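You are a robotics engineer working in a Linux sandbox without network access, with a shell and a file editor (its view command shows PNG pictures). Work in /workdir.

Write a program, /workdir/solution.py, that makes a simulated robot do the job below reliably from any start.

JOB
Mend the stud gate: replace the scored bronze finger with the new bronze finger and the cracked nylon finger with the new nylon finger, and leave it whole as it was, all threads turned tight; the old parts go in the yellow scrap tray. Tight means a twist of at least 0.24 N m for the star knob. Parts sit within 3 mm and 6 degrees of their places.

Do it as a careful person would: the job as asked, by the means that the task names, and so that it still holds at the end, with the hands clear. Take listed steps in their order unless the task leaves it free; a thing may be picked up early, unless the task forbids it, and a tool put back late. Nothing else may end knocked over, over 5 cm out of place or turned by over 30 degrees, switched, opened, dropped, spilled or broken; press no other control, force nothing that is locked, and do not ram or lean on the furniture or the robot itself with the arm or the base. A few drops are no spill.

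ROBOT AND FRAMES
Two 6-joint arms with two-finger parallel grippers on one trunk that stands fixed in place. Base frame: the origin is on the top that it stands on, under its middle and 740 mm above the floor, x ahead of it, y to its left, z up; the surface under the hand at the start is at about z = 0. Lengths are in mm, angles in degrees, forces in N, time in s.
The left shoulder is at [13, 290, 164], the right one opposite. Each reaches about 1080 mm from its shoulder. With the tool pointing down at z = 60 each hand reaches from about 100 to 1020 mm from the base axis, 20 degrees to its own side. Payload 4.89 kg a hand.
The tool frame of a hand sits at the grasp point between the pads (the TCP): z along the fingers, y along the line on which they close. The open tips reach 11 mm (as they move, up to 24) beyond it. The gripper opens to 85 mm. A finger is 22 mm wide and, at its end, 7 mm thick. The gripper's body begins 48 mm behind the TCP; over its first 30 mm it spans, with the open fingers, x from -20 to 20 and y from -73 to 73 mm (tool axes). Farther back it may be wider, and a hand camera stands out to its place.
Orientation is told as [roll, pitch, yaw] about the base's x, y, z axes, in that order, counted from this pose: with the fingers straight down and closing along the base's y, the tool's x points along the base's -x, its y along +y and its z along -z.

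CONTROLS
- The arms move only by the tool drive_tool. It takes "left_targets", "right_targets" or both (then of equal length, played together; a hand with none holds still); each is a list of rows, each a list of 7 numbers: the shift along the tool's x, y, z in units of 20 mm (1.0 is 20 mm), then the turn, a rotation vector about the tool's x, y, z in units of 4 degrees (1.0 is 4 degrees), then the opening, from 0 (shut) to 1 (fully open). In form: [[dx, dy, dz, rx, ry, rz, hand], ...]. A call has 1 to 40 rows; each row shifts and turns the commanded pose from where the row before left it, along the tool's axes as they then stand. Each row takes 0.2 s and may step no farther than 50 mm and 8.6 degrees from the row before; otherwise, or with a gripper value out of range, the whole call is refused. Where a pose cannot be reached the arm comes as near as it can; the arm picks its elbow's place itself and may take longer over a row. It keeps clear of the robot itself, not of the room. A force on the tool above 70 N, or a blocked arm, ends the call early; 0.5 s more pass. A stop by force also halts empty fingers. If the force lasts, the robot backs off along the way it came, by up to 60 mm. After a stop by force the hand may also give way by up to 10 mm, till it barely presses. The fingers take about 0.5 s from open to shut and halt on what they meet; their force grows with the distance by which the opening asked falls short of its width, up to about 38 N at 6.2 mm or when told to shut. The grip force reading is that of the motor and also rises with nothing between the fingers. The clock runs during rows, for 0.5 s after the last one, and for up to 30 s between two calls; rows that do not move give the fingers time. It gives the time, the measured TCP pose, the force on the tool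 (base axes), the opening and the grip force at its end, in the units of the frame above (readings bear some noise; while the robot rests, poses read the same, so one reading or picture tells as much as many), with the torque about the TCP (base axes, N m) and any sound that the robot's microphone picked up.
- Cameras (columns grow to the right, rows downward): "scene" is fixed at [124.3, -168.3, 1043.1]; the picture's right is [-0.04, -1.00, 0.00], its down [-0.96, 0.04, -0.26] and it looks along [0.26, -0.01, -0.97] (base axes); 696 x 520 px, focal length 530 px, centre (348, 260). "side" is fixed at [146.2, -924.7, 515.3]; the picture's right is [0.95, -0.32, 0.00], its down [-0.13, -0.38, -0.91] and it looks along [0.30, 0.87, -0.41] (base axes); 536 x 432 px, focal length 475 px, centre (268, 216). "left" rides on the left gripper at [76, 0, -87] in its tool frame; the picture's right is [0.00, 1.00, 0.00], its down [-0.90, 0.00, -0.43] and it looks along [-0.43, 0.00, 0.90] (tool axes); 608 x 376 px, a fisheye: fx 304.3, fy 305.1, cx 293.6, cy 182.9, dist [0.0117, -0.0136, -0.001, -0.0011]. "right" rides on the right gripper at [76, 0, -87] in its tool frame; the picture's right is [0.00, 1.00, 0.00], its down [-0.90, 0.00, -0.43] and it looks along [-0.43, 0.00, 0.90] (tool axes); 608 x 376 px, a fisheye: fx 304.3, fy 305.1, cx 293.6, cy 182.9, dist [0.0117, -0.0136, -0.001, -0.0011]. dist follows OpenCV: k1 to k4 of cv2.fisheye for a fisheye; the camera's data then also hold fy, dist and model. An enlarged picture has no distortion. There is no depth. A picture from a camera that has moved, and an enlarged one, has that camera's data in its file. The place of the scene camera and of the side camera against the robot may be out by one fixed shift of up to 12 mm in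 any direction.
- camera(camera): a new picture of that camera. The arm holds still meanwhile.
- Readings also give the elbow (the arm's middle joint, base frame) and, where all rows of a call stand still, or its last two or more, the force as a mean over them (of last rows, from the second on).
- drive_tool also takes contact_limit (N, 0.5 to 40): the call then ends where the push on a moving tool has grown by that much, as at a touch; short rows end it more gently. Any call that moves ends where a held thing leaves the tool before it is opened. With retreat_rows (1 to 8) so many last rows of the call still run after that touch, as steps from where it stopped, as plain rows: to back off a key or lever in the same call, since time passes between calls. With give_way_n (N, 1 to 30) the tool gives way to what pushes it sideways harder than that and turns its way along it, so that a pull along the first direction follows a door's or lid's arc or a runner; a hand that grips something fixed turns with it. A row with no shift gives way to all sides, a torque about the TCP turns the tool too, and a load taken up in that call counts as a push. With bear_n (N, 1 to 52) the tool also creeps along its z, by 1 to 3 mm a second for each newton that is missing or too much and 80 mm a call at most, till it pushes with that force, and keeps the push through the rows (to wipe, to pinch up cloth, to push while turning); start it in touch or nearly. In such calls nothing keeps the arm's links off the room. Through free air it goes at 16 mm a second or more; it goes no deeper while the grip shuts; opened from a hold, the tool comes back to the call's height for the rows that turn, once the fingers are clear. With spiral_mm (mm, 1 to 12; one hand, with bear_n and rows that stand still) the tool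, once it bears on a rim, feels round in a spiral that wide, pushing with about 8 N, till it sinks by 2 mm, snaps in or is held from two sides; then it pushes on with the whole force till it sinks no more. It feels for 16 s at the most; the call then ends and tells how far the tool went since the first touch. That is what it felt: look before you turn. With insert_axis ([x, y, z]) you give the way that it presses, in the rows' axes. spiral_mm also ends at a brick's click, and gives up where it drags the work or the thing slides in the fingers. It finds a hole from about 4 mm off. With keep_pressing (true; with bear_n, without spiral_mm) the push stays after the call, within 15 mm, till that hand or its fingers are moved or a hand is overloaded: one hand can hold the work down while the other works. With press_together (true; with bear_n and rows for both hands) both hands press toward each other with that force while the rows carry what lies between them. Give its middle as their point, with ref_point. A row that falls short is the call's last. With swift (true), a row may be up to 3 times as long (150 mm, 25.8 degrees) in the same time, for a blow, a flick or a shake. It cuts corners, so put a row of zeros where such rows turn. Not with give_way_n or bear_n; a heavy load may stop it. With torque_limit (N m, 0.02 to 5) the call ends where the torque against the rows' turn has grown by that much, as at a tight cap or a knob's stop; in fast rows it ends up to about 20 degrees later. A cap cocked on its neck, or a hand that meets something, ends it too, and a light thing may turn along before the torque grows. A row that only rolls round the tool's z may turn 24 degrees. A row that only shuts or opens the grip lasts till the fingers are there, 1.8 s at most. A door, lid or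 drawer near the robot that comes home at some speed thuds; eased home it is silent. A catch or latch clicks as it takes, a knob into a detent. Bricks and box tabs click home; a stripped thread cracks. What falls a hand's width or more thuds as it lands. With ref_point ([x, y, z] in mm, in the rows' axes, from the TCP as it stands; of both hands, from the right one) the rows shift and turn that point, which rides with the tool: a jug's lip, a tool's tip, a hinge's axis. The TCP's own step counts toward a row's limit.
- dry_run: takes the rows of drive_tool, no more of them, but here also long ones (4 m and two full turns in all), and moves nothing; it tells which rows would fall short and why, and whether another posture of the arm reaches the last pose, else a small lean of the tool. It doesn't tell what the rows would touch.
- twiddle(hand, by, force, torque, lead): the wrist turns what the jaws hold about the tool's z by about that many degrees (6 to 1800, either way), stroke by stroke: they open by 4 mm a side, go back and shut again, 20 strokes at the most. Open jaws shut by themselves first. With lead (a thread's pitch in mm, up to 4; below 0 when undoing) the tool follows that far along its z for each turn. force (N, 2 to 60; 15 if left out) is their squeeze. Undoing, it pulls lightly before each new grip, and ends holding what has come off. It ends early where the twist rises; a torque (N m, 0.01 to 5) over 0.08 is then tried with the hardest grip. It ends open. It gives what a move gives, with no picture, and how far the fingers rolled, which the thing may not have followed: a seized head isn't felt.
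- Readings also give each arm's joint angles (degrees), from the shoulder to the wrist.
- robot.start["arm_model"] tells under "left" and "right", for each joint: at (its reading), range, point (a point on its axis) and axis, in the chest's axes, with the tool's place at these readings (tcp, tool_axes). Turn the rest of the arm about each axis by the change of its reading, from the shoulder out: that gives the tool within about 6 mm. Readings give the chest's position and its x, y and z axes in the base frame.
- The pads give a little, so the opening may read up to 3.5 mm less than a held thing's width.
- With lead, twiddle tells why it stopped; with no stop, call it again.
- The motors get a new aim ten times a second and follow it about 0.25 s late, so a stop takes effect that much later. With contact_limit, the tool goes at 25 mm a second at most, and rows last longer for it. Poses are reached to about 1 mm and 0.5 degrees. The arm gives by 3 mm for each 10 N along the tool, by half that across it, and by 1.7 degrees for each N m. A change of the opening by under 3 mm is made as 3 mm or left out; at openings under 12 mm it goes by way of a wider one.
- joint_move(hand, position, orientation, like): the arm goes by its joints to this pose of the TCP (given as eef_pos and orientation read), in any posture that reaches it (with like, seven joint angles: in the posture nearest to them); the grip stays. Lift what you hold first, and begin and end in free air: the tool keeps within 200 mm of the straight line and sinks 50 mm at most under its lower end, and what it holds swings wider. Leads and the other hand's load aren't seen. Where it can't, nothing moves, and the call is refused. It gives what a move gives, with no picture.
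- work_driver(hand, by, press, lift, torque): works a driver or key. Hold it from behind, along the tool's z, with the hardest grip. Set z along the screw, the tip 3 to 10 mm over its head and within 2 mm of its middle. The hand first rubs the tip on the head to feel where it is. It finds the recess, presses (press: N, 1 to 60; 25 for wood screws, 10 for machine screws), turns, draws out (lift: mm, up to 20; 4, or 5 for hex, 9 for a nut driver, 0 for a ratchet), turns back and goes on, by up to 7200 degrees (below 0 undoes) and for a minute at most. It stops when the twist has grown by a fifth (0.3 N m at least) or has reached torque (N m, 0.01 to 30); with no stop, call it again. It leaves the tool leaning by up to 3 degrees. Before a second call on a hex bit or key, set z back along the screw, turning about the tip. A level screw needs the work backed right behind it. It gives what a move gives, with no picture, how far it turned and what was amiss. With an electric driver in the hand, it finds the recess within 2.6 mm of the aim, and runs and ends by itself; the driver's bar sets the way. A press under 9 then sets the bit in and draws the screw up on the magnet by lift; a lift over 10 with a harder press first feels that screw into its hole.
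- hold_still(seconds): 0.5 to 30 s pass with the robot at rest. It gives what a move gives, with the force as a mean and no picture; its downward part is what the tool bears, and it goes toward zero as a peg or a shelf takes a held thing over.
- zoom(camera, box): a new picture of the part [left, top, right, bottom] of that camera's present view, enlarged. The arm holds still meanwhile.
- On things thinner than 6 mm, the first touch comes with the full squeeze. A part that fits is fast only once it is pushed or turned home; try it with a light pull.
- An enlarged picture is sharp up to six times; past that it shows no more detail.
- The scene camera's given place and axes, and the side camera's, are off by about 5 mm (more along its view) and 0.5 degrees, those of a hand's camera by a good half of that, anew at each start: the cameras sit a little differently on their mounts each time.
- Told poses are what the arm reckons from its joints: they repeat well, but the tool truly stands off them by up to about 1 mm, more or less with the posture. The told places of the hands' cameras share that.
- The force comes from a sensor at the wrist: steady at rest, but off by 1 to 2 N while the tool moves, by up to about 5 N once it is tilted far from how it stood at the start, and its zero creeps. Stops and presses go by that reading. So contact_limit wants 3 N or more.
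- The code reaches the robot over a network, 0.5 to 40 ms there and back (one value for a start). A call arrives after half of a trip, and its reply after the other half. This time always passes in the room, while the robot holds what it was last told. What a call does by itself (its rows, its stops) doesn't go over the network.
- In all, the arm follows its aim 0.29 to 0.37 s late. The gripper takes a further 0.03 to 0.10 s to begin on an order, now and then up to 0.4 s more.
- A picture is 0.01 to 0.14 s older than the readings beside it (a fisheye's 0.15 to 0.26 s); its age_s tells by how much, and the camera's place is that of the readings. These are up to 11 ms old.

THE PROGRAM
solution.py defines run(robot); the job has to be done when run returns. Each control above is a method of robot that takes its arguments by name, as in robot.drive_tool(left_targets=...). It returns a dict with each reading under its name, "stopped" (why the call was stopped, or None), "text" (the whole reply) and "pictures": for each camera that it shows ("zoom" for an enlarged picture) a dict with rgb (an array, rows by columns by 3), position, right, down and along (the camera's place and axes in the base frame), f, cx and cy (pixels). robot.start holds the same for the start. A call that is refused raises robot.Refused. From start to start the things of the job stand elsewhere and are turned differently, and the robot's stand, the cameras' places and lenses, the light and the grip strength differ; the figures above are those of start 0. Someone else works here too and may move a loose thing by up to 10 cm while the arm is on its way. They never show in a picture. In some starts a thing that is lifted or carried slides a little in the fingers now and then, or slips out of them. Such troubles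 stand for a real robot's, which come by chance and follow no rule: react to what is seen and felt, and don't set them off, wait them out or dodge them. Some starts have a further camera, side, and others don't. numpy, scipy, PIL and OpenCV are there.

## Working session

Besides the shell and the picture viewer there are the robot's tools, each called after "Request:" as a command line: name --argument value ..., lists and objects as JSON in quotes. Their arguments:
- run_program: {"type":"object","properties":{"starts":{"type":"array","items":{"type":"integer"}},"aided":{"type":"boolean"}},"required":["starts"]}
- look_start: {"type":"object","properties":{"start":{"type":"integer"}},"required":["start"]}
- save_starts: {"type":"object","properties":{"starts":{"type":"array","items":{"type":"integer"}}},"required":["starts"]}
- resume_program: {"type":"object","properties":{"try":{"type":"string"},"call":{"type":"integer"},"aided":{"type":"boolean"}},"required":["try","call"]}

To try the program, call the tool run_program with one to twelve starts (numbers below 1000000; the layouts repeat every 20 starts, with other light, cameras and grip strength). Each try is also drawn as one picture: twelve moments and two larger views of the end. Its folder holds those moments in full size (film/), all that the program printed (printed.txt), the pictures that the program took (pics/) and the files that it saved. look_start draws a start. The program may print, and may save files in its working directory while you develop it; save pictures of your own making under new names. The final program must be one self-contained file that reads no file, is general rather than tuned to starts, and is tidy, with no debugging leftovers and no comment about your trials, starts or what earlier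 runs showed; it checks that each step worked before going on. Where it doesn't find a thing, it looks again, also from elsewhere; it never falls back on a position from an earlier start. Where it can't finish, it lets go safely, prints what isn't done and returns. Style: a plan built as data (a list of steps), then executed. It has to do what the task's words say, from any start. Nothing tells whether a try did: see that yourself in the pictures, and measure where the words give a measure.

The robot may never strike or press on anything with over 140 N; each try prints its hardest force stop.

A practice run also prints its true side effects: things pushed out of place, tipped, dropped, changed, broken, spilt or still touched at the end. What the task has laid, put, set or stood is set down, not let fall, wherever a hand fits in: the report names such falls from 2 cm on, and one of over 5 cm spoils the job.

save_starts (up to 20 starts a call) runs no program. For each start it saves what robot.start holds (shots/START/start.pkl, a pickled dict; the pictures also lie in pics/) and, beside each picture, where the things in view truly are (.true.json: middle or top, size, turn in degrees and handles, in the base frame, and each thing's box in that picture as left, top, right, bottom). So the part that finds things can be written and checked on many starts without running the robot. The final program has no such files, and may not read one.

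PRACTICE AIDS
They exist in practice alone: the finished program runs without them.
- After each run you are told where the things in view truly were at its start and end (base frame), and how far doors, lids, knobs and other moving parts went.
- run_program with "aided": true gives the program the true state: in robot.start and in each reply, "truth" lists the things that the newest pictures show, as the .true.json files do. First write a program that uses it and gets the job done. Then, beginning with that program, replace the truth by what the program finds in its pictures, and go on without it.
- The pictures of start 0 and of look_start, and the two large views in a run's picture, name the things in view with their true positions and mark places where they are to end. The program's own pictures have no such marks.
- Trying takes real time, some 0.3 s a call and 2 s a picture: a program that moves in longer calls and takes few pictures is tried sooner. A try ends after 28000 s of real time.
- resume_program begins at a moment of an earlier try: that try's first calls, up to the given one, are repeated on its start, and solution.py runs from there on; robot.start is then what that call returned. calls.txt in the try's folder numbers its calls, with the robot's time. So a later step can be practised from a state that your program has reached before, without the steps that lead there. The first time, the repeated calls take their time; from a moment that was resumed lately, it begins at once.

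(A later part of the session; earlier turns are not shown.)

```bash
cd /workdir; cat > dev/lg.sh <<'EOF'
#!/bin/bash
# lg.sh run from to
awk -v a=$2 -v b=$3 '$1>=a && $1<=b' runs/$1/log.txt | sed -E 's/(scored|new) bronze finger/\1B/; s/(cracked|new) nylon finger/\1N/; s/stopped in row/row/; s/the force on the tool changed by as much/contact/; s/ \(left hand\)//; s/Trying again: //; s/ +/ /g; s/ [0-9.]+s$//; s/drive_tool //; s/-0\.0\b/0/g; s/\.0\b//g' | grep -vE "hold change|bearer| locate | pick " | cut -c1-170
EOF
chmod +x dev/lg.sh; dev/lg.sh 025_start13 615 740; echo; dev/lg.sh 025_start17 555 720; echo; dev/lg.sh 025_start2 455 660; echo; dev/lg.sh 025_start5 780 872
```

```text
 620.5 #208 refine scoredB x1 q=1.00 col=0.91 [350.1 -183.8 8] yaw 0.7 up [0 57.3 0] TRUE d[0.1 1.2 0] yaw -90 tilt 90
 622.1 #209 route grip [-0.2 19.4 0] way [0 -1 0] w20 lean 0/0 -> [345.6 -254 12] yaw 0 up [0 1 0]
 622.1 #209 put scoredB scrap tray
 625.9 #211 {} -> row 5: the held thing left the tool; the comman [345.4, -252.4, 75.8] op 0 F [-0.5, 1, -0.2] T [-0.13, -0.08, 0]
 630 #213 >>> the scoredB slipped out of the hand.
 638.4 #219 search scoredB at [345.6 -252.4 0] q=0.97 [348.9 -212.6 8] yaw -5.6 up [0 57.3 0] TRUE d[0.9 1.4 0] yaw 261 tilt 90
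 649.3 #223 refine scoredB x2 q=0.93 col=0.91 [348.7 -213.1 8] yaw -5.6 up [0 57.3 0] TRUE d[0.7 0.9 0] yaw 261 tilt 90
 649.3 #223 route grip [40 23.8 0] way [0 -1 0] w20 lean 0/0 -> [345.6 -254 12] yaw 0 up [0 1 0]
 659.5 #225 {'contact_limit': 8} -> row 2: contact [388.9, -217.7, 53.3] op 34 F [-0.9, 0.7, 1.7] T [-0.12, -0.21, -0.01]
 660.3 #226 >>> the scoredB is not where the hand went for it.
 668.9 #232 search scoredB at [348.7 -213.1 0] q=0.97 [348.8 -213 8] yaw -5.8 up [0 57.3 0] TRUE d[0.8 1 0] yaw 261 tilt 90
 679 #236 refine scoredB x2 q=0.95 col=0.93 [348.8 -213.2 8] yaw -5.7 up [0 57.3 0] TRUE d[0.8 0.8 0] yaw 261 tilt 90
 679 #236 route grip [40 23.8 0] way [0 -1 0] w20 lean 0/0 -> [345.6 -254 12] yaw 0 up [0 1 0]
 684.9 #238 {'contact_limit': 8} -> row 2: contact [388.7, -217.4, 53.3] op 34.4 F [-0.3, 0.8, 0.8] T [-0.09, -0.09, 0.01]
 685.7 #239 >>> the scoredB is not where the hand went for it.
 694.4 #245 search scoredB at [348.8 -213.2 0] q=0.98 [348.9 -212.9 8] yaw -5.7 up [0 57.3 0] TRUE d[0.9 1.1 0] yaw 261 tilt 90
 707.1 #249 refine scoredB x2 q=0.92 col=0.92 [348.7 -213.3 8] yaw -5.7 up [0 57.3 0] TRUE d[0.7 0.7 0] yaw 261 tilt 90
 707.1 #249 drag_free scoredB
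 707.1 #249 >>> there is no way to free the scoredB.
 717.4 #255 search scoredB at [348.7 -213.3 0] q=0.97 [348.9 -213 8] yaw -5.8 up [0 57.3 0] TRUE d[0.9 1 0] yaw 261 tilt 90
 728.9 #259 refine scoredB x2 q=0.94 col=0.93 [348.7 -213.3 8] yaw -5.7 up [0 57.3 0] TRUE d[0.7 0.7 0] yaw 261 tilt 90
 728.9 #259 route grip [40 23.8 0] way [0 -1 0] w20 lean 0/0 -> [345.6 -254 12] yaw 0 up [0 1 0]
 734.8 #261 {'contact_limit': 8} -> row 2: contact [388.3, -217.3, 53.2] op 34 F [-0.8, 0.9, 2.7] T [-0.08, -0.2, 0.01]
 735.7 #262 >>> the scoredB is not where the hand went for it.

 556.2 #199 refine star knob x1 q=0.90 col=0.82 [410.2 -4.4 13] yaw 90.1 up [0 0 57.3] TRUE d[0.2 0.6 0] yaw 90 tilt 0
 557.8 #200 route grip [0.2 0.6 14.1] way [0 0 -1] w36 lean 0/0 -> [329.4 -179.1 79] yaw 0 up [0 0 1]
 557.8 #200 put star knob stud gate
 562.8 #202 STRESS drop star knob at [377 -75 46.6] up [0 0 1]
 571.4 #208 >>> the star knob slipped out of the hand.
 582.1 #214 search star knob at [374.1 -80.1 0] q=0.54 [373.8 -77.6 13] yaw -30.1 up [0 0 -57.3] TRUE d[-1.2 -1.6 -1] yaw 200 tilt 56
 595.6 #218 refine star knob x2 q=0.49 col=0.83 [374.9 -79.1 13] yaw -29.9 up [0 0 -57.3] TRUE d[-0.1 -3.1 -1] yaw 200 tilt 56
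 614.4 #226 search star knob at [393.4 -71.8 0] q=0.52 [374.1 -76.4 13] yaw -23.9 up [0 0 -57.3] TRUE d[-0.9 -0.4 -1] yaw 200 tilt 56
 626.2 #230 refine star knob x2 q=0.51 col=0.83 [374.5 -78.9 13] yaw -28.3 up [0 0 -57.3] TRUE d[-0.5 -2.9 -1] yaw 200 tilt 56
 637.8 #236 search star knob at [507.6 230.7 0] q=0.39 [464.6 265.1 13] yaw -2.4 up [0 0 57.3] TRUE d[89.6 341.1 -1] yaw 200 tilt 56
 655 #242 search star knob at [309.2 -147.2 0] q=0.60 [368.4 -76.6 13] yaw -14 up [0 0 57.3] TRUE d[-6.6 -0.6 -1] yaw 200 tilt 56
 666.2 #246 refine star knob x2 q=0.46 col=0.82 [374.4 -76.3 13] yaw -14.9 up [0 0 -57.3] TRUE d[-0.6 -0.3 -1] yaw 200 tilt 56
 677.1 #252 search star knob at [423.2 -418.5 0] q=0.46 [410.2 -337.3 19.9] yaw -92.8 up [-4 1.5 57.1] TRUE d[35.2 -261.3 5.9] yaw 200 tilt 56
 697.4 #258 search star knob at [380 0 0] q=0.57 [372.9 -71.6 18.1] yaw -62.7 up [-46.4 33.7 0] TRUE d[-2.1 4.4 4.1] yaw 200 tilt 56
 708.8 #262 refine star knob x2 q=0.51 col=0.89 [371.6 -76.4 18.1] yaw -68.1 up [-33.7 46.4 0] TRUE d[-3.4 -0.4 4.1] yaw 200 tilt 56
 720 #268 search star knob at [200 0 0] q=0.64 [374 -76.3 13] yaw -94.5 up [0 0 -57.3] TRUE d[-1 -0.3 -1] yaw 200 tilt 56

 458.4 #139 STRESS drop scoredB at [275.1 -172.5 91.4] up [-0.2 -0.1 1]
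 467 #145 >>> the scoredB slipped out of the hand.
 478.5 #151 search scoredB at [280.3 -186.8 0] q=0.94 [293.6 -259.8 8] yaw -17.9 up [0 57.3 0] TRUE d[-0.4 0.2 0] yaw 252 tilt 90
 489.7 #155 refine scoredB x2 q=0.94 col=0.94 [293.9 -259.6 8] yaw -17.8 up [0 57.3 0] TRUE d[-0.1 0.4 0] yaw 252 tilt 90
 489.7 #155 route grip [40 23.8 0] way [0 -1 0] w20 lean 0/0 -> [294.7 -305.3 12] yaw -0 up [0 1 0]
 498.1 #157 {'contact_limit': 8} -> row 2: contact [332, -272.6, 46.8] op 34.3 F [0.3, 0.2, 1.8] T [-0.01, 0.01, 0.01]
 499.1 #158 >>> the scoredB is not where the hand went for it.
 507.6 #164 search scoredB at [293.9 -259.6 0] q=0.96 [293.9 -259.5 8] yaw -17.8 up [0 57.3 0] TRUE d[-0.1 0.5 0] yaw 252 tilt 90
 520.6 #168 refine scoredB x2 q=0.95 col=0.94 [293.9 -259.7 8] yaw -17.8 up [0 57.3 0] TRUE d[-0.1 0.3 0] yaw 252 tilt 90
 520.6 #168 route grip [40 23.8 0] way [0 -1 0] w20 lean 0/0 -> [294.7 -305.3 12] yaw -0 up [0 1 0]
 531.4 #170 {'contact_limit': 8} -> row 2: contact [331.7, -272.5, 46.7] op 34.3 F [0.8, -0.6, 2] T [-0.01, 0.08, 0.01]
 532.4 #171 >>> the scoredB is not where the hand went for it.
 540.9 #177 search scoredB at [293.9 -259.7 0] q=0.96 [293.9 -259.5 8] yaw -17.8 up [0 57.3 0] TRUE d[-0.1 0.5 0] yaw 252 tilt 90
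 553.8 #181 refine scoredB x2 q=0.94 col=0.93 [293.9 -259.5 8] yaw -17.8 up [0 57.3 0] TRUE d[-0.1 0.5 0] yaw 252 tilt 90
 553.8 #181 drag_free scoredB
 559.8 #183 {'contact_limit': 5} -> row 1: contact [300, -256.7, 39.4] op 0 F [0.2, 0.3, 1.8] T [-0.04, 0, 0.01]
 563.7 #186 >>> the scoredB is hard to get at.
 574.4 #192 search scoredB at [293.9 -259.5 0] q=0.96 [307.4 -235.8 8] yaw -24.4 up [0 57.3 0] TRUE d[0.4 0.2 0] yaw 245 tilt 90
 586.8 #196 refine scoredB x2 q=0.95 col=0.89 [307.2 -235.9 8] yaw -24.3 up [0 57.3 0] TRUE d[0.2 0.1 0] yaw 245 tilt 90
 586.8 #196 route grip [0 27.1 0] way [0 -1 0] w20 lean 0/0 -> [294.7 -335.3 12] yaw -0 up [0 1 0]
 596.1 #199 refine scoredB x1 q=0.97 col=0.92 [307.7 -236.3 8] yaw -24.4 up [0 57.3 0] TRUE d[0.7 -0.3 0] yaw 245 tilt 90
 597.6 #200 route grip [-1 27.8 0] way [0 -1 0] w20 lean 0/0 -> [294.7 -305.3 12] yaw -0 up [0 1 0]
 597.6 #200 put scoredB scrap tray
 602.2 #202 >>> the hand did not get to its place.
 602.2 #202 route grip [-1 27.8 0] way [0 -1 0] w20 lean 0/0 -> [294.6 -365.3 12] yaw 180 up [0 1 0]
 602.2 #202 put scoredB scrap tray
 608 #203 >>> the hand did not get to its place.
 608 #203 route grip [-1 27.8 0] way [0 -1 0] w20 lean 0/0 -> [294.6 -365.3 12] yaw 180 up [0 1 0]
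 608 #203 put scoredB scrap tray
 610.2 #206 hold [295.4 -365.8 29] yaw 179.6 up [0.4 57.3 -0.2] TRUE d[0.4 0.2 -1] yaw -34 tilt 92
 610.2 #206 refine scrap tray x1 q=0.54 col=0.93 [298 -346.5 0] yaw -7.4 up [0 0 57.3]
 613 #208 let go at [293.7 -376.5 39.6] F [-0.2 0.7 4.4] op 19.9
 622 #214 refine scoredB x2 q=-0.04 col=0.00 [294.1 -376.2 12] yaw 172.6 up [0 57.3 0] TRUE d[0.1 -0.2 0] yaw 111 tilt 90
 630.7 #220 search scoredB at [294.1 -376.2 0] q=0.94 [292.4 -380 8] yaw 173 up [0 57.3 0] TRUE d[-1.6 -4 -4] yaw 111 tilt 90
 642.9 #224 refine scoredB x2 q=0.87 col=0.56 [291 -381.5 8] yaw 173 up [0 57.3 0] TRUE d[-3 -5.5 -4] yaw 111 tilt 90
 642.9 #224 >>> Done: put the scoredB in the scrap tray
 647.9 #226 refine newB x1 q=0.58 col=0.35 [340.1 181.9 10] yaw -143.9 up [0 0 57.3] TRUE d[0.1 -0.1 0] yaw 216 tilt 0
 655.4 #232 search newB at [340 181.7 0] q=0.75 [340 182 10] yaw -143.8 up [0 0 57.3] TRUE d[0 0 0] yaw 216 tilt 0

 786.2 #310 STRESS drop gate cover at [225 -79.8 74.7] up [-0.3 -0.9 -0.2]
 795.2 #316 >>> the gate cover slipped out of the hand.
 806.8 #322 search gate cover at [201 -88.6 0] q=0.83 [208 -71.6 24.3] yaw -71.4 up [4.8 -14.4 -55.3] TRUE d[1 -1.6 -0.7] yaw 110 tilt 164
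 818.9 #326 refine gate cover x2 q=0.73 col=0.95 [207.9 -71.3 24.4] yaw -71.6 up [5.6 -14.2 -55.2] TRUE d[0.9 -1.3 -0.6] yaw 110 tilt 164
 818.9 #326 route grip [0 -59.9 -11.8] way [0 0.9 0.5] w52 lean 46/30 -> [125 -110 50] yaw -90 up [0 -1 0]
 832.8 #329 refine gate cover x1 q=0.94 col=0.84 [203.6 -73 24.4] yaw -70.2 up [5.6 -14.2 -55.2] TRUE d[-3.4 -3 -0.6] yaw 110 tilt 164
 834 #330 >>> the gate cover is not where the hand went for it.
 843.7 #336 search gate cover at [207.9 -71.3 0] q=0.78 [207.8 -71.6 24.5] yaw -71.5 up [5.1 -14.7 -55.1] TRUE d[0.8 -1.6 -0.5] yaw 110 tilt 164
 855.4 #340 refine gate cover x2 q=0.81 col=0.94 [208.1 -72.1 24] yaw -71.2 up [4.8 -14.5 -55.2] TRUE d[1.1 -2.1 -1] yaw 110 tilt 164
 855.4 #340 route grip [0 -59.9 -11.8] way [0 0.9 0.5] w52 lean 45/30 -> [125 -110 50] yaw -90 up [0 -1 0]
 866.8 #343 refine gate cover x1 q=0.92 col=0.78 [203.8 -73 24] yaw -70 up [4.8 -14.5 -55.2] TRUE d[-3.2 -3 -1] yaw 110 tilt 164
 867.9 #344 >>> the gate cover is not where the hand went for it.
```

```bash
cd /workdir && ls && wc -l src/*.py && cat src/a_geom.py src/b_parts.py
```

```text
dev
pics
runs
shots
solution.py
src
start0
view
  176 src/a_geom.py
  181 src/b_parts.py
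  111 src/c_arm.py
  145 src/d_view.py
  168 src/e_bench.py
  161 src/f_plan.py
  386 src/g_job.py
 1328 total
import collections
import contextlib
import functools
import itertools

import cv2
import numpy as np
from scipy import ndimage
from scipy.spatial import ConvexHull
from scipy.spatial.transform import Rotation


class Setback(Exception):
    """A move went wrong in a way that a new look and another try may mend."""


class Wedged(Setback):
    """The jaws have no room to take a thing where it lies."""


class Stuck(Exception):
    """The job cannot go on."""


# ---------------------------------------------------------------- frames and solids

X, Y, Z = np.eye(3)
TOOL_DOWN = np.diag([-1.0, 1.0, -1.0])


def turn(axis, degrees):
    return Rotation.from_rotvec(np.asarray(axis, float) * np.radians(degrees)).as_matrix()


def frame(origin=(0, 0, 0), axes=None):
    pose = np.eye(4)
    pose[:3, 3] = origin
    if axes is not None:
        pose[:3, :3] = axes
    return pose


def flat(x, y, z=0.0, yaw=0.0):
    return frame((x, y, z), turn(Z, yaw))


def nudge(step):
    """The pose for a shift (mm) and a rotation vector (degrees)."""
    return frame(step[:3], turn(step[3:], 1.0))


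def raised(pose, height):
    return frame(Z * height) @ pose


def inverse(pose):
    return frame(-pose[:3, :3].T @ pose[:3, 3], pose[:3, :3].T)


def carry(pose, points):
    return np.asarray(points) @ pose[:3, :3].T + pose[:3, 3]


def carry_all(poses, points):
    return points @ poses[:, :3, :3].transpose(0, 2, 1) + poses[:, None, :3, 3]


def difference(a, b):
    """The distance (mm) and the angle (degrees) between two poses."""
    step = inverse(a) @ b
    return float(np.linalg.norm(step[:3, 3])), float(np.degrees(Rotation.from_matrix(step[:3, :3]).magnitude()))


def unit(vectors):
    return vectors / (np.linalg.norm(vectors, axis=-1, keepdims=True) + 1e-12)


def angle_between(a, b):
    return float(np.degrees(np.arccos(np.clip(unit(a) @ unit(b), -1, 1))))


def heading(vector):
    return float(np.degrees(np.arctan2(vector[1], vector[0])))


def wrap(degrees):
    return (degrees + 180.0) % 360.0 - 180.0


def spread(points, distance):
    """The points, without those that lie near an earlier one."""
    kept = []
    for point in points:
        if all(np.linalg.norm(point - other) > distance for other in kept):
            kept.append(point)
    return kept


def box(x0, x1, y0, y1):
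    (x0, x1), (y0, y1) = sorted((x0, x1)), sorted((y0, y1))
    return np.array([[x0, y0], [x1, y0], [x1, y1], [x0, y1]], float)


def arc(x, y, radius, degrees):
    return np.stack([x + radius * np.cos(np.radians(degrees)), y + radius * np.sin(np.radians(degrees))], 1)


def disc(x, y, radius, sides=16):
    return arc(x, y, radius, np.arange(sides) * 360.0 / sides)


def rounded(x0, x1, y0, y1, radius):
    corners = box(x0 + radius, x1 - radius, y0 + radius, y1 - radius)
    return np.vstack([arc(x, y, radius, 180 + 90 * k + np.linspace(0, 90, 5)) for k, (x, y) in enumerate(corners)])


class Prism:
    """An outline (anticlockwise) drawn out from z0 to z1. A hollow one is a bore; a smooth one has rounded rims."""

    def __init__(self, outline, z0, z1, drawn=True, solid=True, hollow=False, smooth=False):
        self.outline, self.z0, self.z1 = np.asarray(outline, float), z0, z1
        self.drawn, self.solid, self.hollow, self.smooth = drawn, solid and not hollow, hollow, smooth
        along = unit(np.roll(self.outline, -1, 0) - self.outline)
        self.sides = np.stack([along[:, 1], -along[:, 0], 0 * along[:, 0]], 1)
        self.normals = np.vstack([self.sides, Z, -Z])
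        self.offsets = np.r_[(self.sides[:, :2] * self.outline).sum(1), z1, -z0]
        self.middle = np.r_[self.outline.mean(0), (z0 + z1) / 2]
        self.radius = np.hypot(np.linalg.norm(self.outline - self.middle[:2], axis=1).max(), (z1 - z0) / 2)

    def edges(self):
        """Yields each edge's two ends, the normals of its two faces, and whether it is a sharp one."""
        count = len(self.outline)
        for i in range(count):
            a, b = self.outline[i], self.outline[(i + 1) % count]
            for z, face in ((self.z1, Z), (self.z0, -Z)):
                yield np.r_[a, z], np.r_[b, z], face, face if self.hollow else self.sides[i], not self.smooth
            if not self.hollow:
                sharp = self.sides[i] @ self.sides[i - 1] < 0.5
                yield np.r_[a, self.z0], np.r_[a, self.z1], self.sides[i], self.sides[i - 1], sharp


class Shape:
    """A union of prisms, with points sampled along the edges that show."""

    def __init__(self, prisms, spacing=2.5):
        self.solids = [prism for prism in prisms if prism.solid]
        self.radius = max(np.linalg.norm(prism.middle) + prism.radius for prism in prisms)
        rows = []
        for prism in prisms:
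            for a, b, face, other, sharp in prism.edges() if prism.drawn else ():
                length = np.linalg.norm(b - a)
                count = max(1, int(round(length / spacing)))
                for share in (np.arange(count) + 0.5) / count:
                    rows.append(np.r_[a + share * (b - a), (b - a) / length, face, other, sharp, length / count])
        rows = np.array(rows)
        rows = rows[self.distance(rows[:, :3] + 0.3 * (rows[:, 6:9] + rows[:, 9:12])) > 0.1]
        self.points, self.tangents, self.faces, self.others = (rows[:, k:k + 3] for k in (0, 3, 6, 9))
        self.sharp, self.weights = rows[:, 12] > 0, np.minimum(rows[:, 13] / spacing, 1.0)
        self.low, self.high = self.points.min(0), self.points.max(0)

    def distance(self, points):
        """About how far the points lie outside (negative: inside)."""
        return np.min([(points @ prism.normals.T - prism.offsets).max(-1) for prism in self.solids], 0)

    def entry(self, eye, rays, shrink=0.0):
        """At what share of its length each ray from the eye first enters (inf: never)."""
        first, ways = np.full(len(rays), np.inf), unit(rays)
        for prism in self.solids:
            middle = prism.middle - eye
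            near = np.flatnonzero(middle @ middle - (ways @ middle) ** 2 < prism.radius ** 2)
            slope = rays[near] @ prism.normals.T
            share = (prism.offsets - shrink - prism.normals @ eye) / np.where(abs(slope) < 1e-9, 1e-9, slope)
            enter = np.where(slope <= -1e-9, share, 0.0).max(1)
            leave = np.where(slope > -1e-9, share, np.inf).min(1)
            first[near] = np.minimum(first[near], np.where(enter < leave, enter, np.inf))
        return first


# ---------------------------------------------------------------- the parts' shapes (mm)

SIDES = (1, -1)
SLOT_Y = 26.0
GATE = Shape(
    [Prism(rounded(-80, 90, -75, 75, 6), 0, 8), Prism(box(-40.3, 45.5, -50, 50), 8, 30),
     Prism(box(-40.3, 45.5, -17, 17), 30, 38), Prism(box(47, 85, -43.3, 43.3), 8, 46.5), Prism(disc(0, 0, 4), 38, 68)]
    + [Prism(box(x - 2.6, x + 2.6, -72, 72), 8, 28) for x in (-52, -69)]
    + [prism for side in SIDES for prism in (
        Prism(box(-40.3, 45.5, side * 35, side * 49.5), 30, 38), Prism(disc(33, side * SLOT_Y, 3.8), 30, 43),
        Prism(disc(0, side * 43, 2.9), 38, 47), Prism(disc(75, side * SLOT_Y, 5.5), 46.5, 63, drawn=False))])
FINGER = Shape([Prism([[52.5, 8], [-38.7, 8], [-52.5, 2.1], [-52.5, -2.1], [-38.7, -8], [52.5, -8]], -10, 10),
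                Prism(disc(42.5, 0, 4.25), -10, 10, hollow=True)])
COVER = Shape([Prism(rounded(-26, 26, -50, 50, 2.5), 2.25, 10.25), Prism(disc(0, 0, 5), 2.25, 10.25, hollow=True)]
              + [Prism(rounded(-26, 26, *sorted((side * 36, side * 50)), 2.5), -10.25, 2.25) for side in SIDES])
LOBES = np.arange(0, 360, 9.0)
STAR = arc(0, 0, 17 + 1.8 * np.cos(np.radians(5 * LOBES)) + 0.2 * np.cos(np.radians(10 * LOBES)), LOBES)
KNOB = Shape([Prism(STAR, 2.5, 11.5, solid=False, smooth=True), Prism(disc(0, 0, 15.2), 2.5, 11.5, drawn=False),
              Prism(disc(0, 0, 6), 11.5, 13, smooth=True), Prism(disc(0, 0, 8.8), -13, 2.5),
              Prism(disc(0, 0, 4), -13, 2.5, hollow=True)], 2.0)
TRAY = Shape([Prism(rounded(-85, 85, -65, 65, 10), 0, 30, solid=False), Prism(box(-82, 82, -62, 62), 0, 4, drawn=False),
              Prism(rounded(-82, 82, -62, 62, 7), 4, 30, hollow=True)]
             + [Prism(wall, 0, 30, drawn=False) for side in SIDES
                for wall in (box(side * 82, side * 85, -58, 58), box(-78, 78, side * 62, side * 65))], 4.0)
GRIPPER_AXES = frame(axes=np.stack([Y, Z, X], 1))


def tip_reach(opening):
    """How far the jaws' tips stand beyond the grasp point."""
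    return np.sqrt(57.5 ** 2 - (opening / 2 - 5.5) ** 2) - 33.2


@functools.lru_cache(None)
def gripper(opening):
    """The gripper at an opening, in GRIPPER_AXES of the tool."""
    jaw, tip = opening / 2, tip_reach(opening)
    outlines = [(11, box(jaw, jaw + 7.5, tip - 37.5, tip)),
                (10, [[jaw + 2, tip - 37], [jaw + 8, tip - 18], [jaw + 32, tip - 47], [68, tip - 92], [30, -90]]),
                (20, [[jaw + 2, tip - 40], [jaw + 14, tip - 42], [22, -84], [7, -75]])]
    prisms = [Prism(box(-38, 38, -145, -60), -23, 23), Prism(box(-26, 26, -145, -66), -40, 40),
              Prism(box(-22, 22, -122, -72), -60, -40)]
    for side in SIDES:
        for half_width, outline in outlines:
            outline = np.array(outline, float) * [side, 1]
            prisms.append(Prism(outline[ConvexHull(outline).vertices], -half_width, half_width))
    return Shape(prisms, 9.0)


# The tool's pose in the part's frame, the width between the jaws, a price, and the gap that the hand needs to other things.
Grip = collections.namedtuple("Grip", "pose width cost least_gap", defaults=(0.0, 0.3))


def pinches(axis, width, middles, depths):
    """Grips across an axis from all round it. Depth is by how much the tips reach past it."""
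    start = unit(np.cross(axis, [0, 1, 0] if abs(axis[2]) > 0.9 else Z))
    grips = []
    for side, degrees, middle, depth in itertools.product(SIDES, range(0, 360, 15), middles, depths):
        way = turn(axis, degrees) @ start
        axes = np.stack([np.cross(side * axis, way), side * axis, way], 1)
        cost = 0.05 * np.linalg.norm(middle) + 0.15 * (max(depths) - depth)
        grips.append(Grip(frame(middle + (depth - tip_reach(width)) * way, axes), width, cost))
    return grips


class Kind:
    """A shape and what goes with it.

    rests: the turns in which it lies still. lookalikes: turns that are easily mistaken for the true one.
    symmetries: turns that change nothing. spins: turns that it may take unnoticed. coloured: the part that bears its colour.
    berth: an extra gap that the hand leaves it, for thin walls.
    """

    def __init__(self, shape, rests=(), lookalikes=(), symmetries=(), spins=(), grips=(), coloured=None, berth=0.0):
        poses = lambda turns: [frame(axes=axes) for axes in (np.eye(3), *turns)]
        self.shape, self.lookalikes, self.symmetries, self.spins = shape, poses(lookalikes), poses(symmetries), poses(spins)
        self.rests = [raised(pose, -carry(pose, shape.points)[:, 2].min()) for pose in poses(rests)]
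        coloured, self.berth = coloured or shape, berth
        spots = np.random.default_rng(0).uniform(coloured.low - 7, coloured.high + 7, (8000, 3))
        gaps = coloured.distance(spots)
        self.core, self.halo = spots[gaps < -0.7][:110], spots[(gaps > 2.5) & (gaps < 7)][:130]
        self.bulk = np.vstack([shape.points[::4], self.core])
        self.grips = [grip for grip in grips
                      if gripper(round(grip.width) + 4).distance(carry(inverse(grip.pose @ GRIPPER_AXES), self.bulk)).min() > 0]

    def foot(self, pose):
        return carry(pose, self.shape.points)[:, 2].min()

    def offset(self, pose, other):
        """How far its points lie apart at two poses, at the most."""
        points = carry(other, self.bulk)
        return min(np.linalg.norm(carry(pose @ twin, self.bulk) - points, axis=1).max() for twin in self.symmetries)

    def lies_flat(self, pose):
        return any(angle_between(pose[2, :3], rest[2, :3]) < 0.3 and abs(pose[2, 3] - rest[2, 3]) < 0.2 for rest in self.rests)

    def variants(self, pose):
        """The pose, its lookalikes, and each of them turned into the nearest attitude of rest."""
        poses, foot = [], self.foot(pose)
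        for other in [pose @ lookalike for lookalike in self.lookalikes]:
            up = max((other[:3, :3] @ rest[2, :3] for rest in self.rests), key=lambda up: up[2])
            level = frame(other[:3, 3], turn(unit(np.cross(up, Z)), angle_between(up, Z)) @ other[:3, :3])
            poses.append(raised(other, foot - self.foot(other)))
            if not self.lies_flat(poses[-1]):
                poses.append(raised(level, foot * (foot > 3) - self.foot(level)))
        return poses


COVER_SEAT = flat(0, 0, 48.25)
KNOB_SEAT, KNOB_ON_STUD = flat(0, 0, 71.5), flat(0, 0, 79.0)
FINGER_SEATS = [flat(-9.5, side * SLOT_Y, 40) for side in SIDES]
GATE_KIND = Kind(GATE, lookalikes=[turn(Z, 180)], coloured=Shape([Prism(box(-26, 26, -50, 50), 48, 58.5)]))
TRAY_KIND = Kind(TRAY, symmetries=[turn(Z, 180)], coloured=Shape([Prism(box(-85, 85, -65, 65), 0, 30)]), berth=3.0)
FINGER_KIND = Kind(
    FINGER, rests=[turn(X, 180), turn(X, 90), turn(X, -90), turn(Y, 90)],
    lookalikes=[turn(Z, 180), turn(X, 90), turn(X, 90) @ turn(Z, 180)], symmetries=[turn(X, 180)],
    grips=pinches(Y, 16, [x * X for x in range(-30, 41, 10)], (-3, 0.3, 5))
    + pinches(Z, 20, [x * X for x in range(-40, 41, 10)], (-3, 0.3, 4)))
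COVER_KIND = Kind(
    COVER, rests=[turn(X, 180), turn(X, 90), turn(X, -90), turn(Y, 90), turn(Y, -90)],
    lookalikes=[turn(X, 180)], symmetries=[turn(Z, 180)],
    grips=pinches(X, 52, [y * Y + 6 * Z for y in range(-36, 37, 18)], (2, 7, 12))
    + pinches(X, 52, [side * 43 * Y - 2 * Z for side in SIDES], (1, 6)) + pinches(Z, 20.5, [side * 43 * Y for side in SIDES], (0, 8)))
KNOB_KIND = Kind(
    KNOB, rests=[turn(X, 180), turn(Y, 90) @ turn(Z, 18)], lookalikes=[turn(X, 180)],
    spins=[turn(Z, degrees) for degrees in (18, -18, 36)],
    grips=[grip for across in arc(0, 0, 1, np.arange(0, 180, 18)) for grip in
           pinches(np.r_[across, 0], 36, [7 * Z], (5, 10, 16)) + pinches(np.r_[across, 0], 17.6, [-10 * Z], (0, 5))]
    + pinches(Z, 26, [0 * Z], (3, 7)))

# Each colour's shades: the middle and the spread of redness, blueness and brightness against the mat.
SHADES = {
    "green": [((0.0, 0.0, -0.05), (0.025, 0.025, 0.25)), ((0.0, -0.01, -0.5), (0.04, 0.04, 0.3))],
    "steel": [((0.24, -0.01, -1.0), (0.06, 0.08, 0.6)), ((0.25, 0.03, -0.2), (0.02, 0.03, 0.35)),
              ((0.21, 0.1, 0.5), (0.02, 0.03, 0.25))],
    "blue": [((-0.24, 0.64, -0.8), (0.1, 0.08, 0.5)), ((-0.17, 0.6, -0.1), (0.06, 0.1, 0.3))],
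    "yellow": [((0.46, -1.36, -0.35), (0.09, 0.4, 0.35)), ((0.42, -0.76, 0.25), (0.03, 0.2, 0.25))],
    "gold": [((0.32, -0.52, -0.4), (0.06, 0.12, 0.45)), ((0.43, -0.46, 0.25), (0.045, 0.08, 0.35))],
    "white": [((0.17, 0.01, -0.15), (0.035, 0.045, 0.3)), ((0.21, 0.065, 0.55), (0.02, 0.025, 0.25))],
    "black": [((0.22, 0.1, -1.6), (0.05, 0.06, 0.35)), ((0.21, 0.14, -0.9), (0.025, 0.03, 0.4))],
    "khaki": [((0.27, -0.12, -0.8), (0.04, 0.07, 0.45)), ((0.28, -0.07, 0.1), (0.02, 0.03, 0.25))],
    "brown": [((0.34, -0.11, -1.5), (0.06, 0.1, 0.45)), ((0.36, -0.11, -0.7), (0.03, 0.05, 0.3))],
}
SHADES["black and brass"] = SHADES["black"] + SHADES["gold"]


def likeness(tones, colour):
    misfits = [(((tones - np.float32(middle)) / np.float32(spread)) ** 2).sum(-1) for middle, spread in SHADES[colour]]
    return (1 + np.min(misfits, 0) / 6) ** -4.5


class Thing:
    """A thing with its believed pose (None while unknown). It rides with its bearer: the gate, the tray or the hand."""

    def __init__(self, name, kind, colour, body_colour=None):
        self.name, self.kind, self.shape = name, kind, kind.shape
        self.colour, self.body_colour = colour, body_colour or colour
        self.loose = len(kind.rests) > 1
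        self.bearer = self.local = self.seat = self.width = None
        self.unsure, self.tight, self.misses = False, False, 0

    @property
    def pose(self):
        if self.bearer is None:
            return self.local
        return None if self.bearer.pose is None else self.bearer.pose @ self.local

    @pose.setter
    def pose(self, pose):
        self.local = pose if self.bearer is None else inverse(self.bearer.pose) @ pose

    @property
    def hold(self):
        """The grip in which the hand has it. Being only an estimate, it is allowed to seem to touch things."""
        return Grip(inverse(self.local), self.width, least_gap=-3.0)

    def ride(self, bearer, local=None):
        pose, self.bearer, self.local = self.pose, bearer, local
        if local is None:
            self.pose = pose
```

```bash
cd /workdir && cat src/c_arm.py src/d_view.py
```

```text
# ---------------------------------------------------------------- the arms

FULL_OPENING = 85.0
BASE_AXIS = {"left": np.array([60.0, 420.0, 0.0]), "right": np.array([60.0, -420.0, 0.0])}
SHOULDER_HEIGHT, UPPER_ARM, FOREARM, WRIST_OFFSET, WRIST_LINK, WRIST_TO_TCP = 164.0, 425.0, 392.0, 134.0, 100.0, 242.0
PARKING, ASIDE, MIDDLE = (420, -290, 650), (450, 260, 400), np.array([380.0, -50.0, 0.0])
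ROBOT_COLUMNS = [((60, -285), 150), ((60, -420), 190), ((25, 0), 100), ((60, 420), 200)]
BALL = unit(np.array([way for way in itertools.product((-1, 0, 1), repeat=3) if np.count_nonzero(way) % 2], float))


def down(position, yaw):
    return frame(position, turn(Z, yaw) @ TOOL_DOWN)


def lean_and_yaw(pose):
    """Splits a tool's orientation into a lean (rotation vector, degrees) and a yaw."""
    way = pose[:3, 2]
    lean = unit(np.cross(-Z, way)) * angle_between(-Z, way)
    return lean, heading((turn(lean, -1.0) @ pose[:3, :3] @ TOOL_DOWN)[:, 0])


def posture(tools, side):
    """For each tool pose: the wrist's three joints and the elbow, the first and last joint's angles, and whether it is reached."""
    way, back, shoulder = tools[:, :3, 2], -tools[:, :3, 0], BASE_AXIS[side] + SHOULDER_HEIGHT * Z
    wrist = tools[:, :3, 3] - WRIST_TO_TCP * way
    x, y, _ = (wrist - shoulder).T
    first = -np.arctan2(y, x) - np.arcsin(WRIST_OFFSET / np.maximum(np.hypot(x, y), WRIST_OFFSET))
    across = np.stack([np.sin(first), np.cos(first), 0 * first], 1)
    outward = unit(np.cross(way, across))
    last = np.degrees(np.arctan2((np.cross(back, outward) * way).sum(1), (outward * back).sum(1)))
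    forearm_end = wrist - WRIST_LINK * outward + WRIST_OFFSET * across
    stretch, chord = np.linalg.norm(forearm_end - shoulder, axis=1), unit(forearm_end - shoulder)
    along = np.clip((UPPER_ARM ** 2 - FOREARM ** 2 + stretch ** 2) / (2 * stretch), -UPPER_ARM, UPPER_ARM)[:, None]
    elbow = shoulder + along * chord + np.sqrt(UPPER_ARM ** 2 - along ** 2) * np.cross(chord, across)
    reached = (stretch > 165) & (stretch < 803) & (np.hypot(x, y) > 255) & (abs(last) < 166)
    return np.stack([wrist, wrist - WRIST_LINK * outward, forearm_end, elbow], 1), np.degrees(first), last, reached


@functools.lru_cache(None)
def hand_outline(opening):
    """Points on the gripper, its camera and its flange, in the tool's axes."""
    points, jaw, tip = carry(GRIPPER_AXES, gripper(opening).points), opening / 2, tip_reach(opening)
    jaws = points[:, 2] > tip - 50
    tips = list(itertools.product(np.linspace(-11, 11, 5), (-jaw - 7.5, -jaw, jaw, jaw + 7.5), [tip]))
    camera = list(itertools.product((50, 75, 100), (-16, 16), (-120, -80)))
    return np.vstack([tips, points[jaws & (points[:, 2] < tip - 1)], points[~jaws][::7], camera, 45 * BALL - 170 * Z])


class Arm:
    """Drives one hand to absolute poses and keeps its last readings."""

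    def __init__(self, robot, side):
        self.robot, self.side = robot, side
        self.take(robot.start)
        self.aim, self.asked_opening = self.pose, FULL_OPENING

    def take(self, reply):
        reading = lambda name: np.array(reply[f"{self.side}_{name}"], float)
        axes = Rotation.from_euler("xyz", reading("orientation"), degrees=True).as_matrix() @ TOOL_DOWN
        self.pose, self.opening = frame(reading("eef_pos"), axes), float(reading("opening"))
        self.force, self.torque, self.stopped = reading("ft_force"), reading("torque"), reply["stopped"]

    def unwound(self, pose):
        """Lean and yaw, the yaw on the branch that keeps the last joint within its range."""
        lean, yaw = lean_and_yaw(pose)
        _, (first,), (last,), _ = posture(pose[None], self.side)
        return np.r_[lean, last - first + wrap(yaw + first - last)]

    def path(self, start, goal, stride=40.0):
        first, last = self.unwound(start), self.unwound(goal)
        shift = goal[:3, 3] - start[:3, 3]
        angle = np.linalg.norm((last - first)[:3]) + abs(last[3] - first[3])
        count = int(np.ceil(max(np.linalg.norm(shift) / stride, angle / 8.0, 1.0)))
        poses = []
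        for share in np.arange(1, count + 1) / count:
            angles = first + share * (last - first)
            poses.append(frame(start[:3, 3] + share * shift, turn(angles[:3], 1.0) @ turn(Z, angles[3]) @ TOOL_DOWN))
        return poses

    def rows(self, poses):
        steps = [inverse(a) @ b for a, b in zip([self.aim] + poses, poses)]
        return [[*(step[:3, 3] / 20).tolist(), *(Rotation.from_matrix(step[:3, :3]).as_rotvec(degrees=True) / 4).tolist(),
                 self.asked_opening / FULL_OPENING] for step in steps]

    def move(self, *goals, opening=None, stride=40.0, rest=0, **limits):
        """Goes through the poses in straight lines. Tells whether it got there without a stop."""
        if opening is not None:
            self.asked_opening = float(np.clip(opening, 0, FULL_OPENING))
        poses = [self.aim]
        for goal in goals:
            poses += self.path(poses[-1], goal, stride)
        rows = self.rows(poses[1:] + [poses[-1]] * rest)
        for first in range(0, len(rows), 40):
            self.take(self.robot.drive_tool(**{f"{self.side}_targets": rows[first:first + 40]}, **limits))
            if self.stopped:
                break
        error = inverse(poses[-1]) @ self.pose
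        step = np.r_[error[:3, 3], Rotation.from_matrix(error[:3, :3]).as_rotvec(degrees=True)]
        astray = self.stopped or "bear_n" in limits or np.abs(step).max() > 4
        self.aim = self.pose if astray else poses[-1] @ nudge(0.3 * step * (len(goals) > 0))
        return not astray

    def grip(self, opening):
        return self.move(opening=opening, rest=3)

    def twiddle(self, **how):
        self.take(self.robot.twiddle(hand=self.side, **how))
        self.aim = self.pose
        return self.stopped or ""


# ---------------------------------------------------------------- pictures and edge fitting

MOUNT_SLACK = np.array([2.5, 2.5, 3.5, 0.4, 0.4, 0.4])


class Camera:
    """Keeps what a camera's pictures share: its error against the told place, and how it renders the mat."""

    def __init__(self, robot, name, arm=None):
        self.robot, self.name, self.arm = robot, name, arm
        self.mount, self.calibrated, self.mat_tone = np.zeros(6), False, None

    def shoot(self, width=None):
        """A whole picture, or an enlarged one of a square that many pixels wide."""
        if width is None:
            return View(self.robot.camera(camera=self.name)["pictures"][self.name], self)
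        whole = self.robot.start["pictures"][self.name]
        left, top = int(whole["cx"] - width / 2), (len(whole["rgb"]) - width) // 2
        return View(self.robot.zoom(camera=self.name, box=[left, top, left + width, top + width])["pictures"]["zoom"], self)

    def tones(self, rgb):
        """Redness, blueness and brightness of each pixel, as logarithms against those of the green mat."""
        logs = np.log(rgb + 8)
        tones = np.dstack([logs[..., 0] - logs[..., 1], logs[..., 2] - logs[..., 1], logs[..., 1]])
        plain = tones[(tones[..., 2] > 3.7) & (tones[..., 1] - tones[..., 0] < 0.3)]
        if self.mat_tone is None:
            self.mat_tone = np.median(plain[abs(plain[:, 0] - np.percentile(plain[:, 0], 15)) < 0.06], 0)
        mat = plain[(abs(plain[:, :2] - self.mat_tone[:2]) < 0.05).all(1)]
        if len(mat) > 0.05 * len(plain):
            self.mat_tone[2] = np.median(mat[:, 2])
        return tones - self.mat_tone


class View:
    def __init__(self, picture, camera):
        axes = np.stack([picture[name] for name in ("right", "down", "along")], 1)
        self.told, self.camera = frame(picture["position"], Rotation.from_matrix(axes).as_matrix()), camera
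        self.focal, self.centre = picture["f"], np.array([picture["cx"], picture["cy"]])
        self.rgb = cv2.GaussianBlur(np.asarray(picture["rgb"], np.float32), (0, 0), 0.9)
        self.size, self.tones = np.array(self.rgb.shape[1::-1]), camera.tones(self.rgb)
        self.jaws = [(gripper(round(camera.arm.opening)), camera.arm.pose @ GRIPPER_AXES, -1.0)] if camera.arm else []

    @property
    def pose(self):
        return self.told @ nudge(self.camera.mount)

    def project(self, points):
        local = carry(inverse(self.pose), points)
        return local[..., :2] / np.maximum(local[..., 2:], 1e-3) * self.focal + self.centre

    def sample(self, image, points):
        """The image's values where the points (rows by columns by 3) appear."""
        pixels = (self.project(points) - 0.5).astype(np.float32)
        return cv2.remap(image, pixels[..., 0], pixels[..., 1], cv2.INTER_LINEAR, borderMode=cv2.BORDER_REPLICATE)

    def shows(self, points, things):
        pixels, eye = self.project(points), self.pose[:3, 3]
        shown = ((pixels > 4) & (pixels < self.size - 4)).all(1)
        for shape, pose, shrink in self.jaws + [(thing.shape, thing.pose, 0.3) for thing in things]:
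            shown[shown] = shape.entry(carry(inverse(pose), eye), (points[shown] - eye) @ pose[:3, :3], shrink) >= 1
        return shown

    def backdrop(self, things):
        """For each pixel, the depth of the known things or the bench, and how much it looks as they do."""
        columns, rows = np.meshgrid(*(np.arange(1.0, size, 2) for size in self.size))
        local = np.dstack([(columns - self.centre[0]) / self.focal, (rows - self.centre[1]) / self.focal, np.ones_like(rows)])
        eye, rays = self.pose[:3, 3], local.reshape(-1, 3) @ self.pose[:3, :3].T
        solids = [(thing.shape, thing.pose, 0.0) for thing in things] + self.jaws
        depths = [shape.entry(carry(inverse(pose), eye), rays @ pose[:3, :3], shrink) for shape, pose, shrink in solids]
        depths = np.reshape([eye[2] / np.maximum(-rays[:, 2], 1e-3)] + depths, (-1, *rows.shape))
        enlarge = lambda image: cv2.resize(np.float32(image), tuple(self.size.tolist()), interpolation=cv2.INTER_NEAREST)
        usual = np.zeros(self.rgb.shape[:2], np.float32)
        for index, colour in enumerate(["green"] + [thing.body_colour for thing in things] + ["black"] * len(self.jaws)):
            covered = cv2.dilate(enlarge(depths.argmin(0) == index), np.ones((5, 5))) > 0
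            usual[covered] = np.maximum(usual[covered], likeness(self.tones[covered], colour))
        return enlarge(depths.min(0)), usual

    def edges(self, thing, things):
        """The visible edge points of a thing, the way across each edge as seen from here, and their weights."""
        shape, eye = thing.shape, self.pose[:3, 3]
        toward = unit(carry(inverse(thing.pose), eye) - shape.points)
        first, second = (toward * shape.faces).sum(1), (toward * shape.others).sum(1)
        kept = np.flatnonzero((first * second < 0) | (shape.sharp & (first > 0.1) & (second > 0.1)))
        kept = kept[self.shows(carry(thing.pose, shape.points[kept]), things)]
        across = np.cross(shape.tangents[kept], toward[kept]) @ thing.pose[:3, :3].T
        weights = shape.weights[kept] * np.linalg.norm(across, axis=1)
        return carry(thing.pose, shape.points[kept]), unit(across), weights

    def crossings(self, points, across, reach):
        """Offsets (mm) and strengths of the picture's edges along short lines through the points."""
        rays = points - self.pose[:3, 3]
        pixel = np.median(rays @ self.pose[:3, 2]) / self.focal
        step = 0.7 * pixel
        offsets = np.arange(-int(reach / step) - 5, int(reach / step) + 6) * step
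        line, along = points[:, None] + offsets[:, None] * across[:, None], np.cross(across, unit(rays))[:, None]
        profile = sum(self.sample(self.rgb, line + k * 1.3 * pixel * along) for k in (-1, 0, 1)) / 3
        change = np.linalg.norm(profile[:, 4:] - profile[:, :-4], axis=2)
        before, here, after = change[:, :-2], change[:, 1:-1], change[:, 2:]
        contrast = np.maximum(here / (profile[:, 3:-3].mean(2) + 25) - 0.05, 0)
        vertex = np.clip(0.5 * (before - after) / (before - 2 * here + after - 1e-6), -0.5, 0.5)
        peaks = (here > before) & (here >= after)
        return offsets[3:-3] + vertex * step, peaks * contrast / (contrast + 0.12), pixel


def fit(thing, views, things, slack, reach, pivot=None):
    """Shifts and turns a thing, with what rides on it, till its edges lie on those in the views.

    The slack is the expected error along and about the pivot's axes. An uncalibrated camera's mount is fitted too.
    Returns the share of the visible edges that the views confirm.
    """
    movers = [thing] + [other for other in things if other.bearer is thing]
    pivot = frame(thing.pose[:3, 3]) if pivot is None else pivot
    camera = views[0].camera
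    stiffness = np.diag(1 / np.maximum(np.r_[slack, MOUNT_SLACK * (not camera.calibrated)], 1e-3) ** 2)
    moved, support = np.zeros(12), 0.0
    camera.mount = camera.mount * camera.calibrated
    for span in np.geomspace(reach, 1.3, max(2, int(np.log2(reach)) + 2)):
        blocks = []
        for view, mover in itertools.product(views, movers):
            points, across, weights = view.edges(mover, things)
            if len(points) < 4:
                continue
            lever = lambda at: np.hstack([across @ at[:3, :3], np.radians(np.cross(points - at[:3, 3], across) @ at[:3, :3])])
            blocks.append((np.hstack([lever(pivot), -lever(view.pose)]), weights, *view.crossings(points, across, 1.5 * span)))
        if not blocks:
            return 0.0
        step = np.zeros(12)
        for width in np.geomspace(span / 1.5, span / 3.5, 7):
            matrix, vector, found = stiffness.copy(), -stiffness @ moved, 0.0
            for slopes, weights, offsets, strengths, pixel in blocks:
                spread = max(width, 0.9 * pixel)
                pull = strengths * np.exp(-0.5 * ((offsets - (slopes @ step)[:, None]) / spread) ** 2)
                total = pull.sum(1) + 1e-9
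                trust = weights * total / (total + 0.25) / spread ** 2 * 0.2
                matrix += slopes.T @ (slopes * trust[:, None])
                vector += slopes.T @ (trust * (pull * offsets).sum(1) / total)
                found += weights @ np.minimum(pull.max(1) / 0.4, 1)
            step = np.linalg.solve(matrix, vector)
        support = found / sum(block[1].sum() for block in blocks)
        moved += step
        camera.mount = camera.mount + step[6:]
        thing.pose = pivot @ nudge(step[:6]) @ inverse(pivot) @ thing.pose
    return support
```

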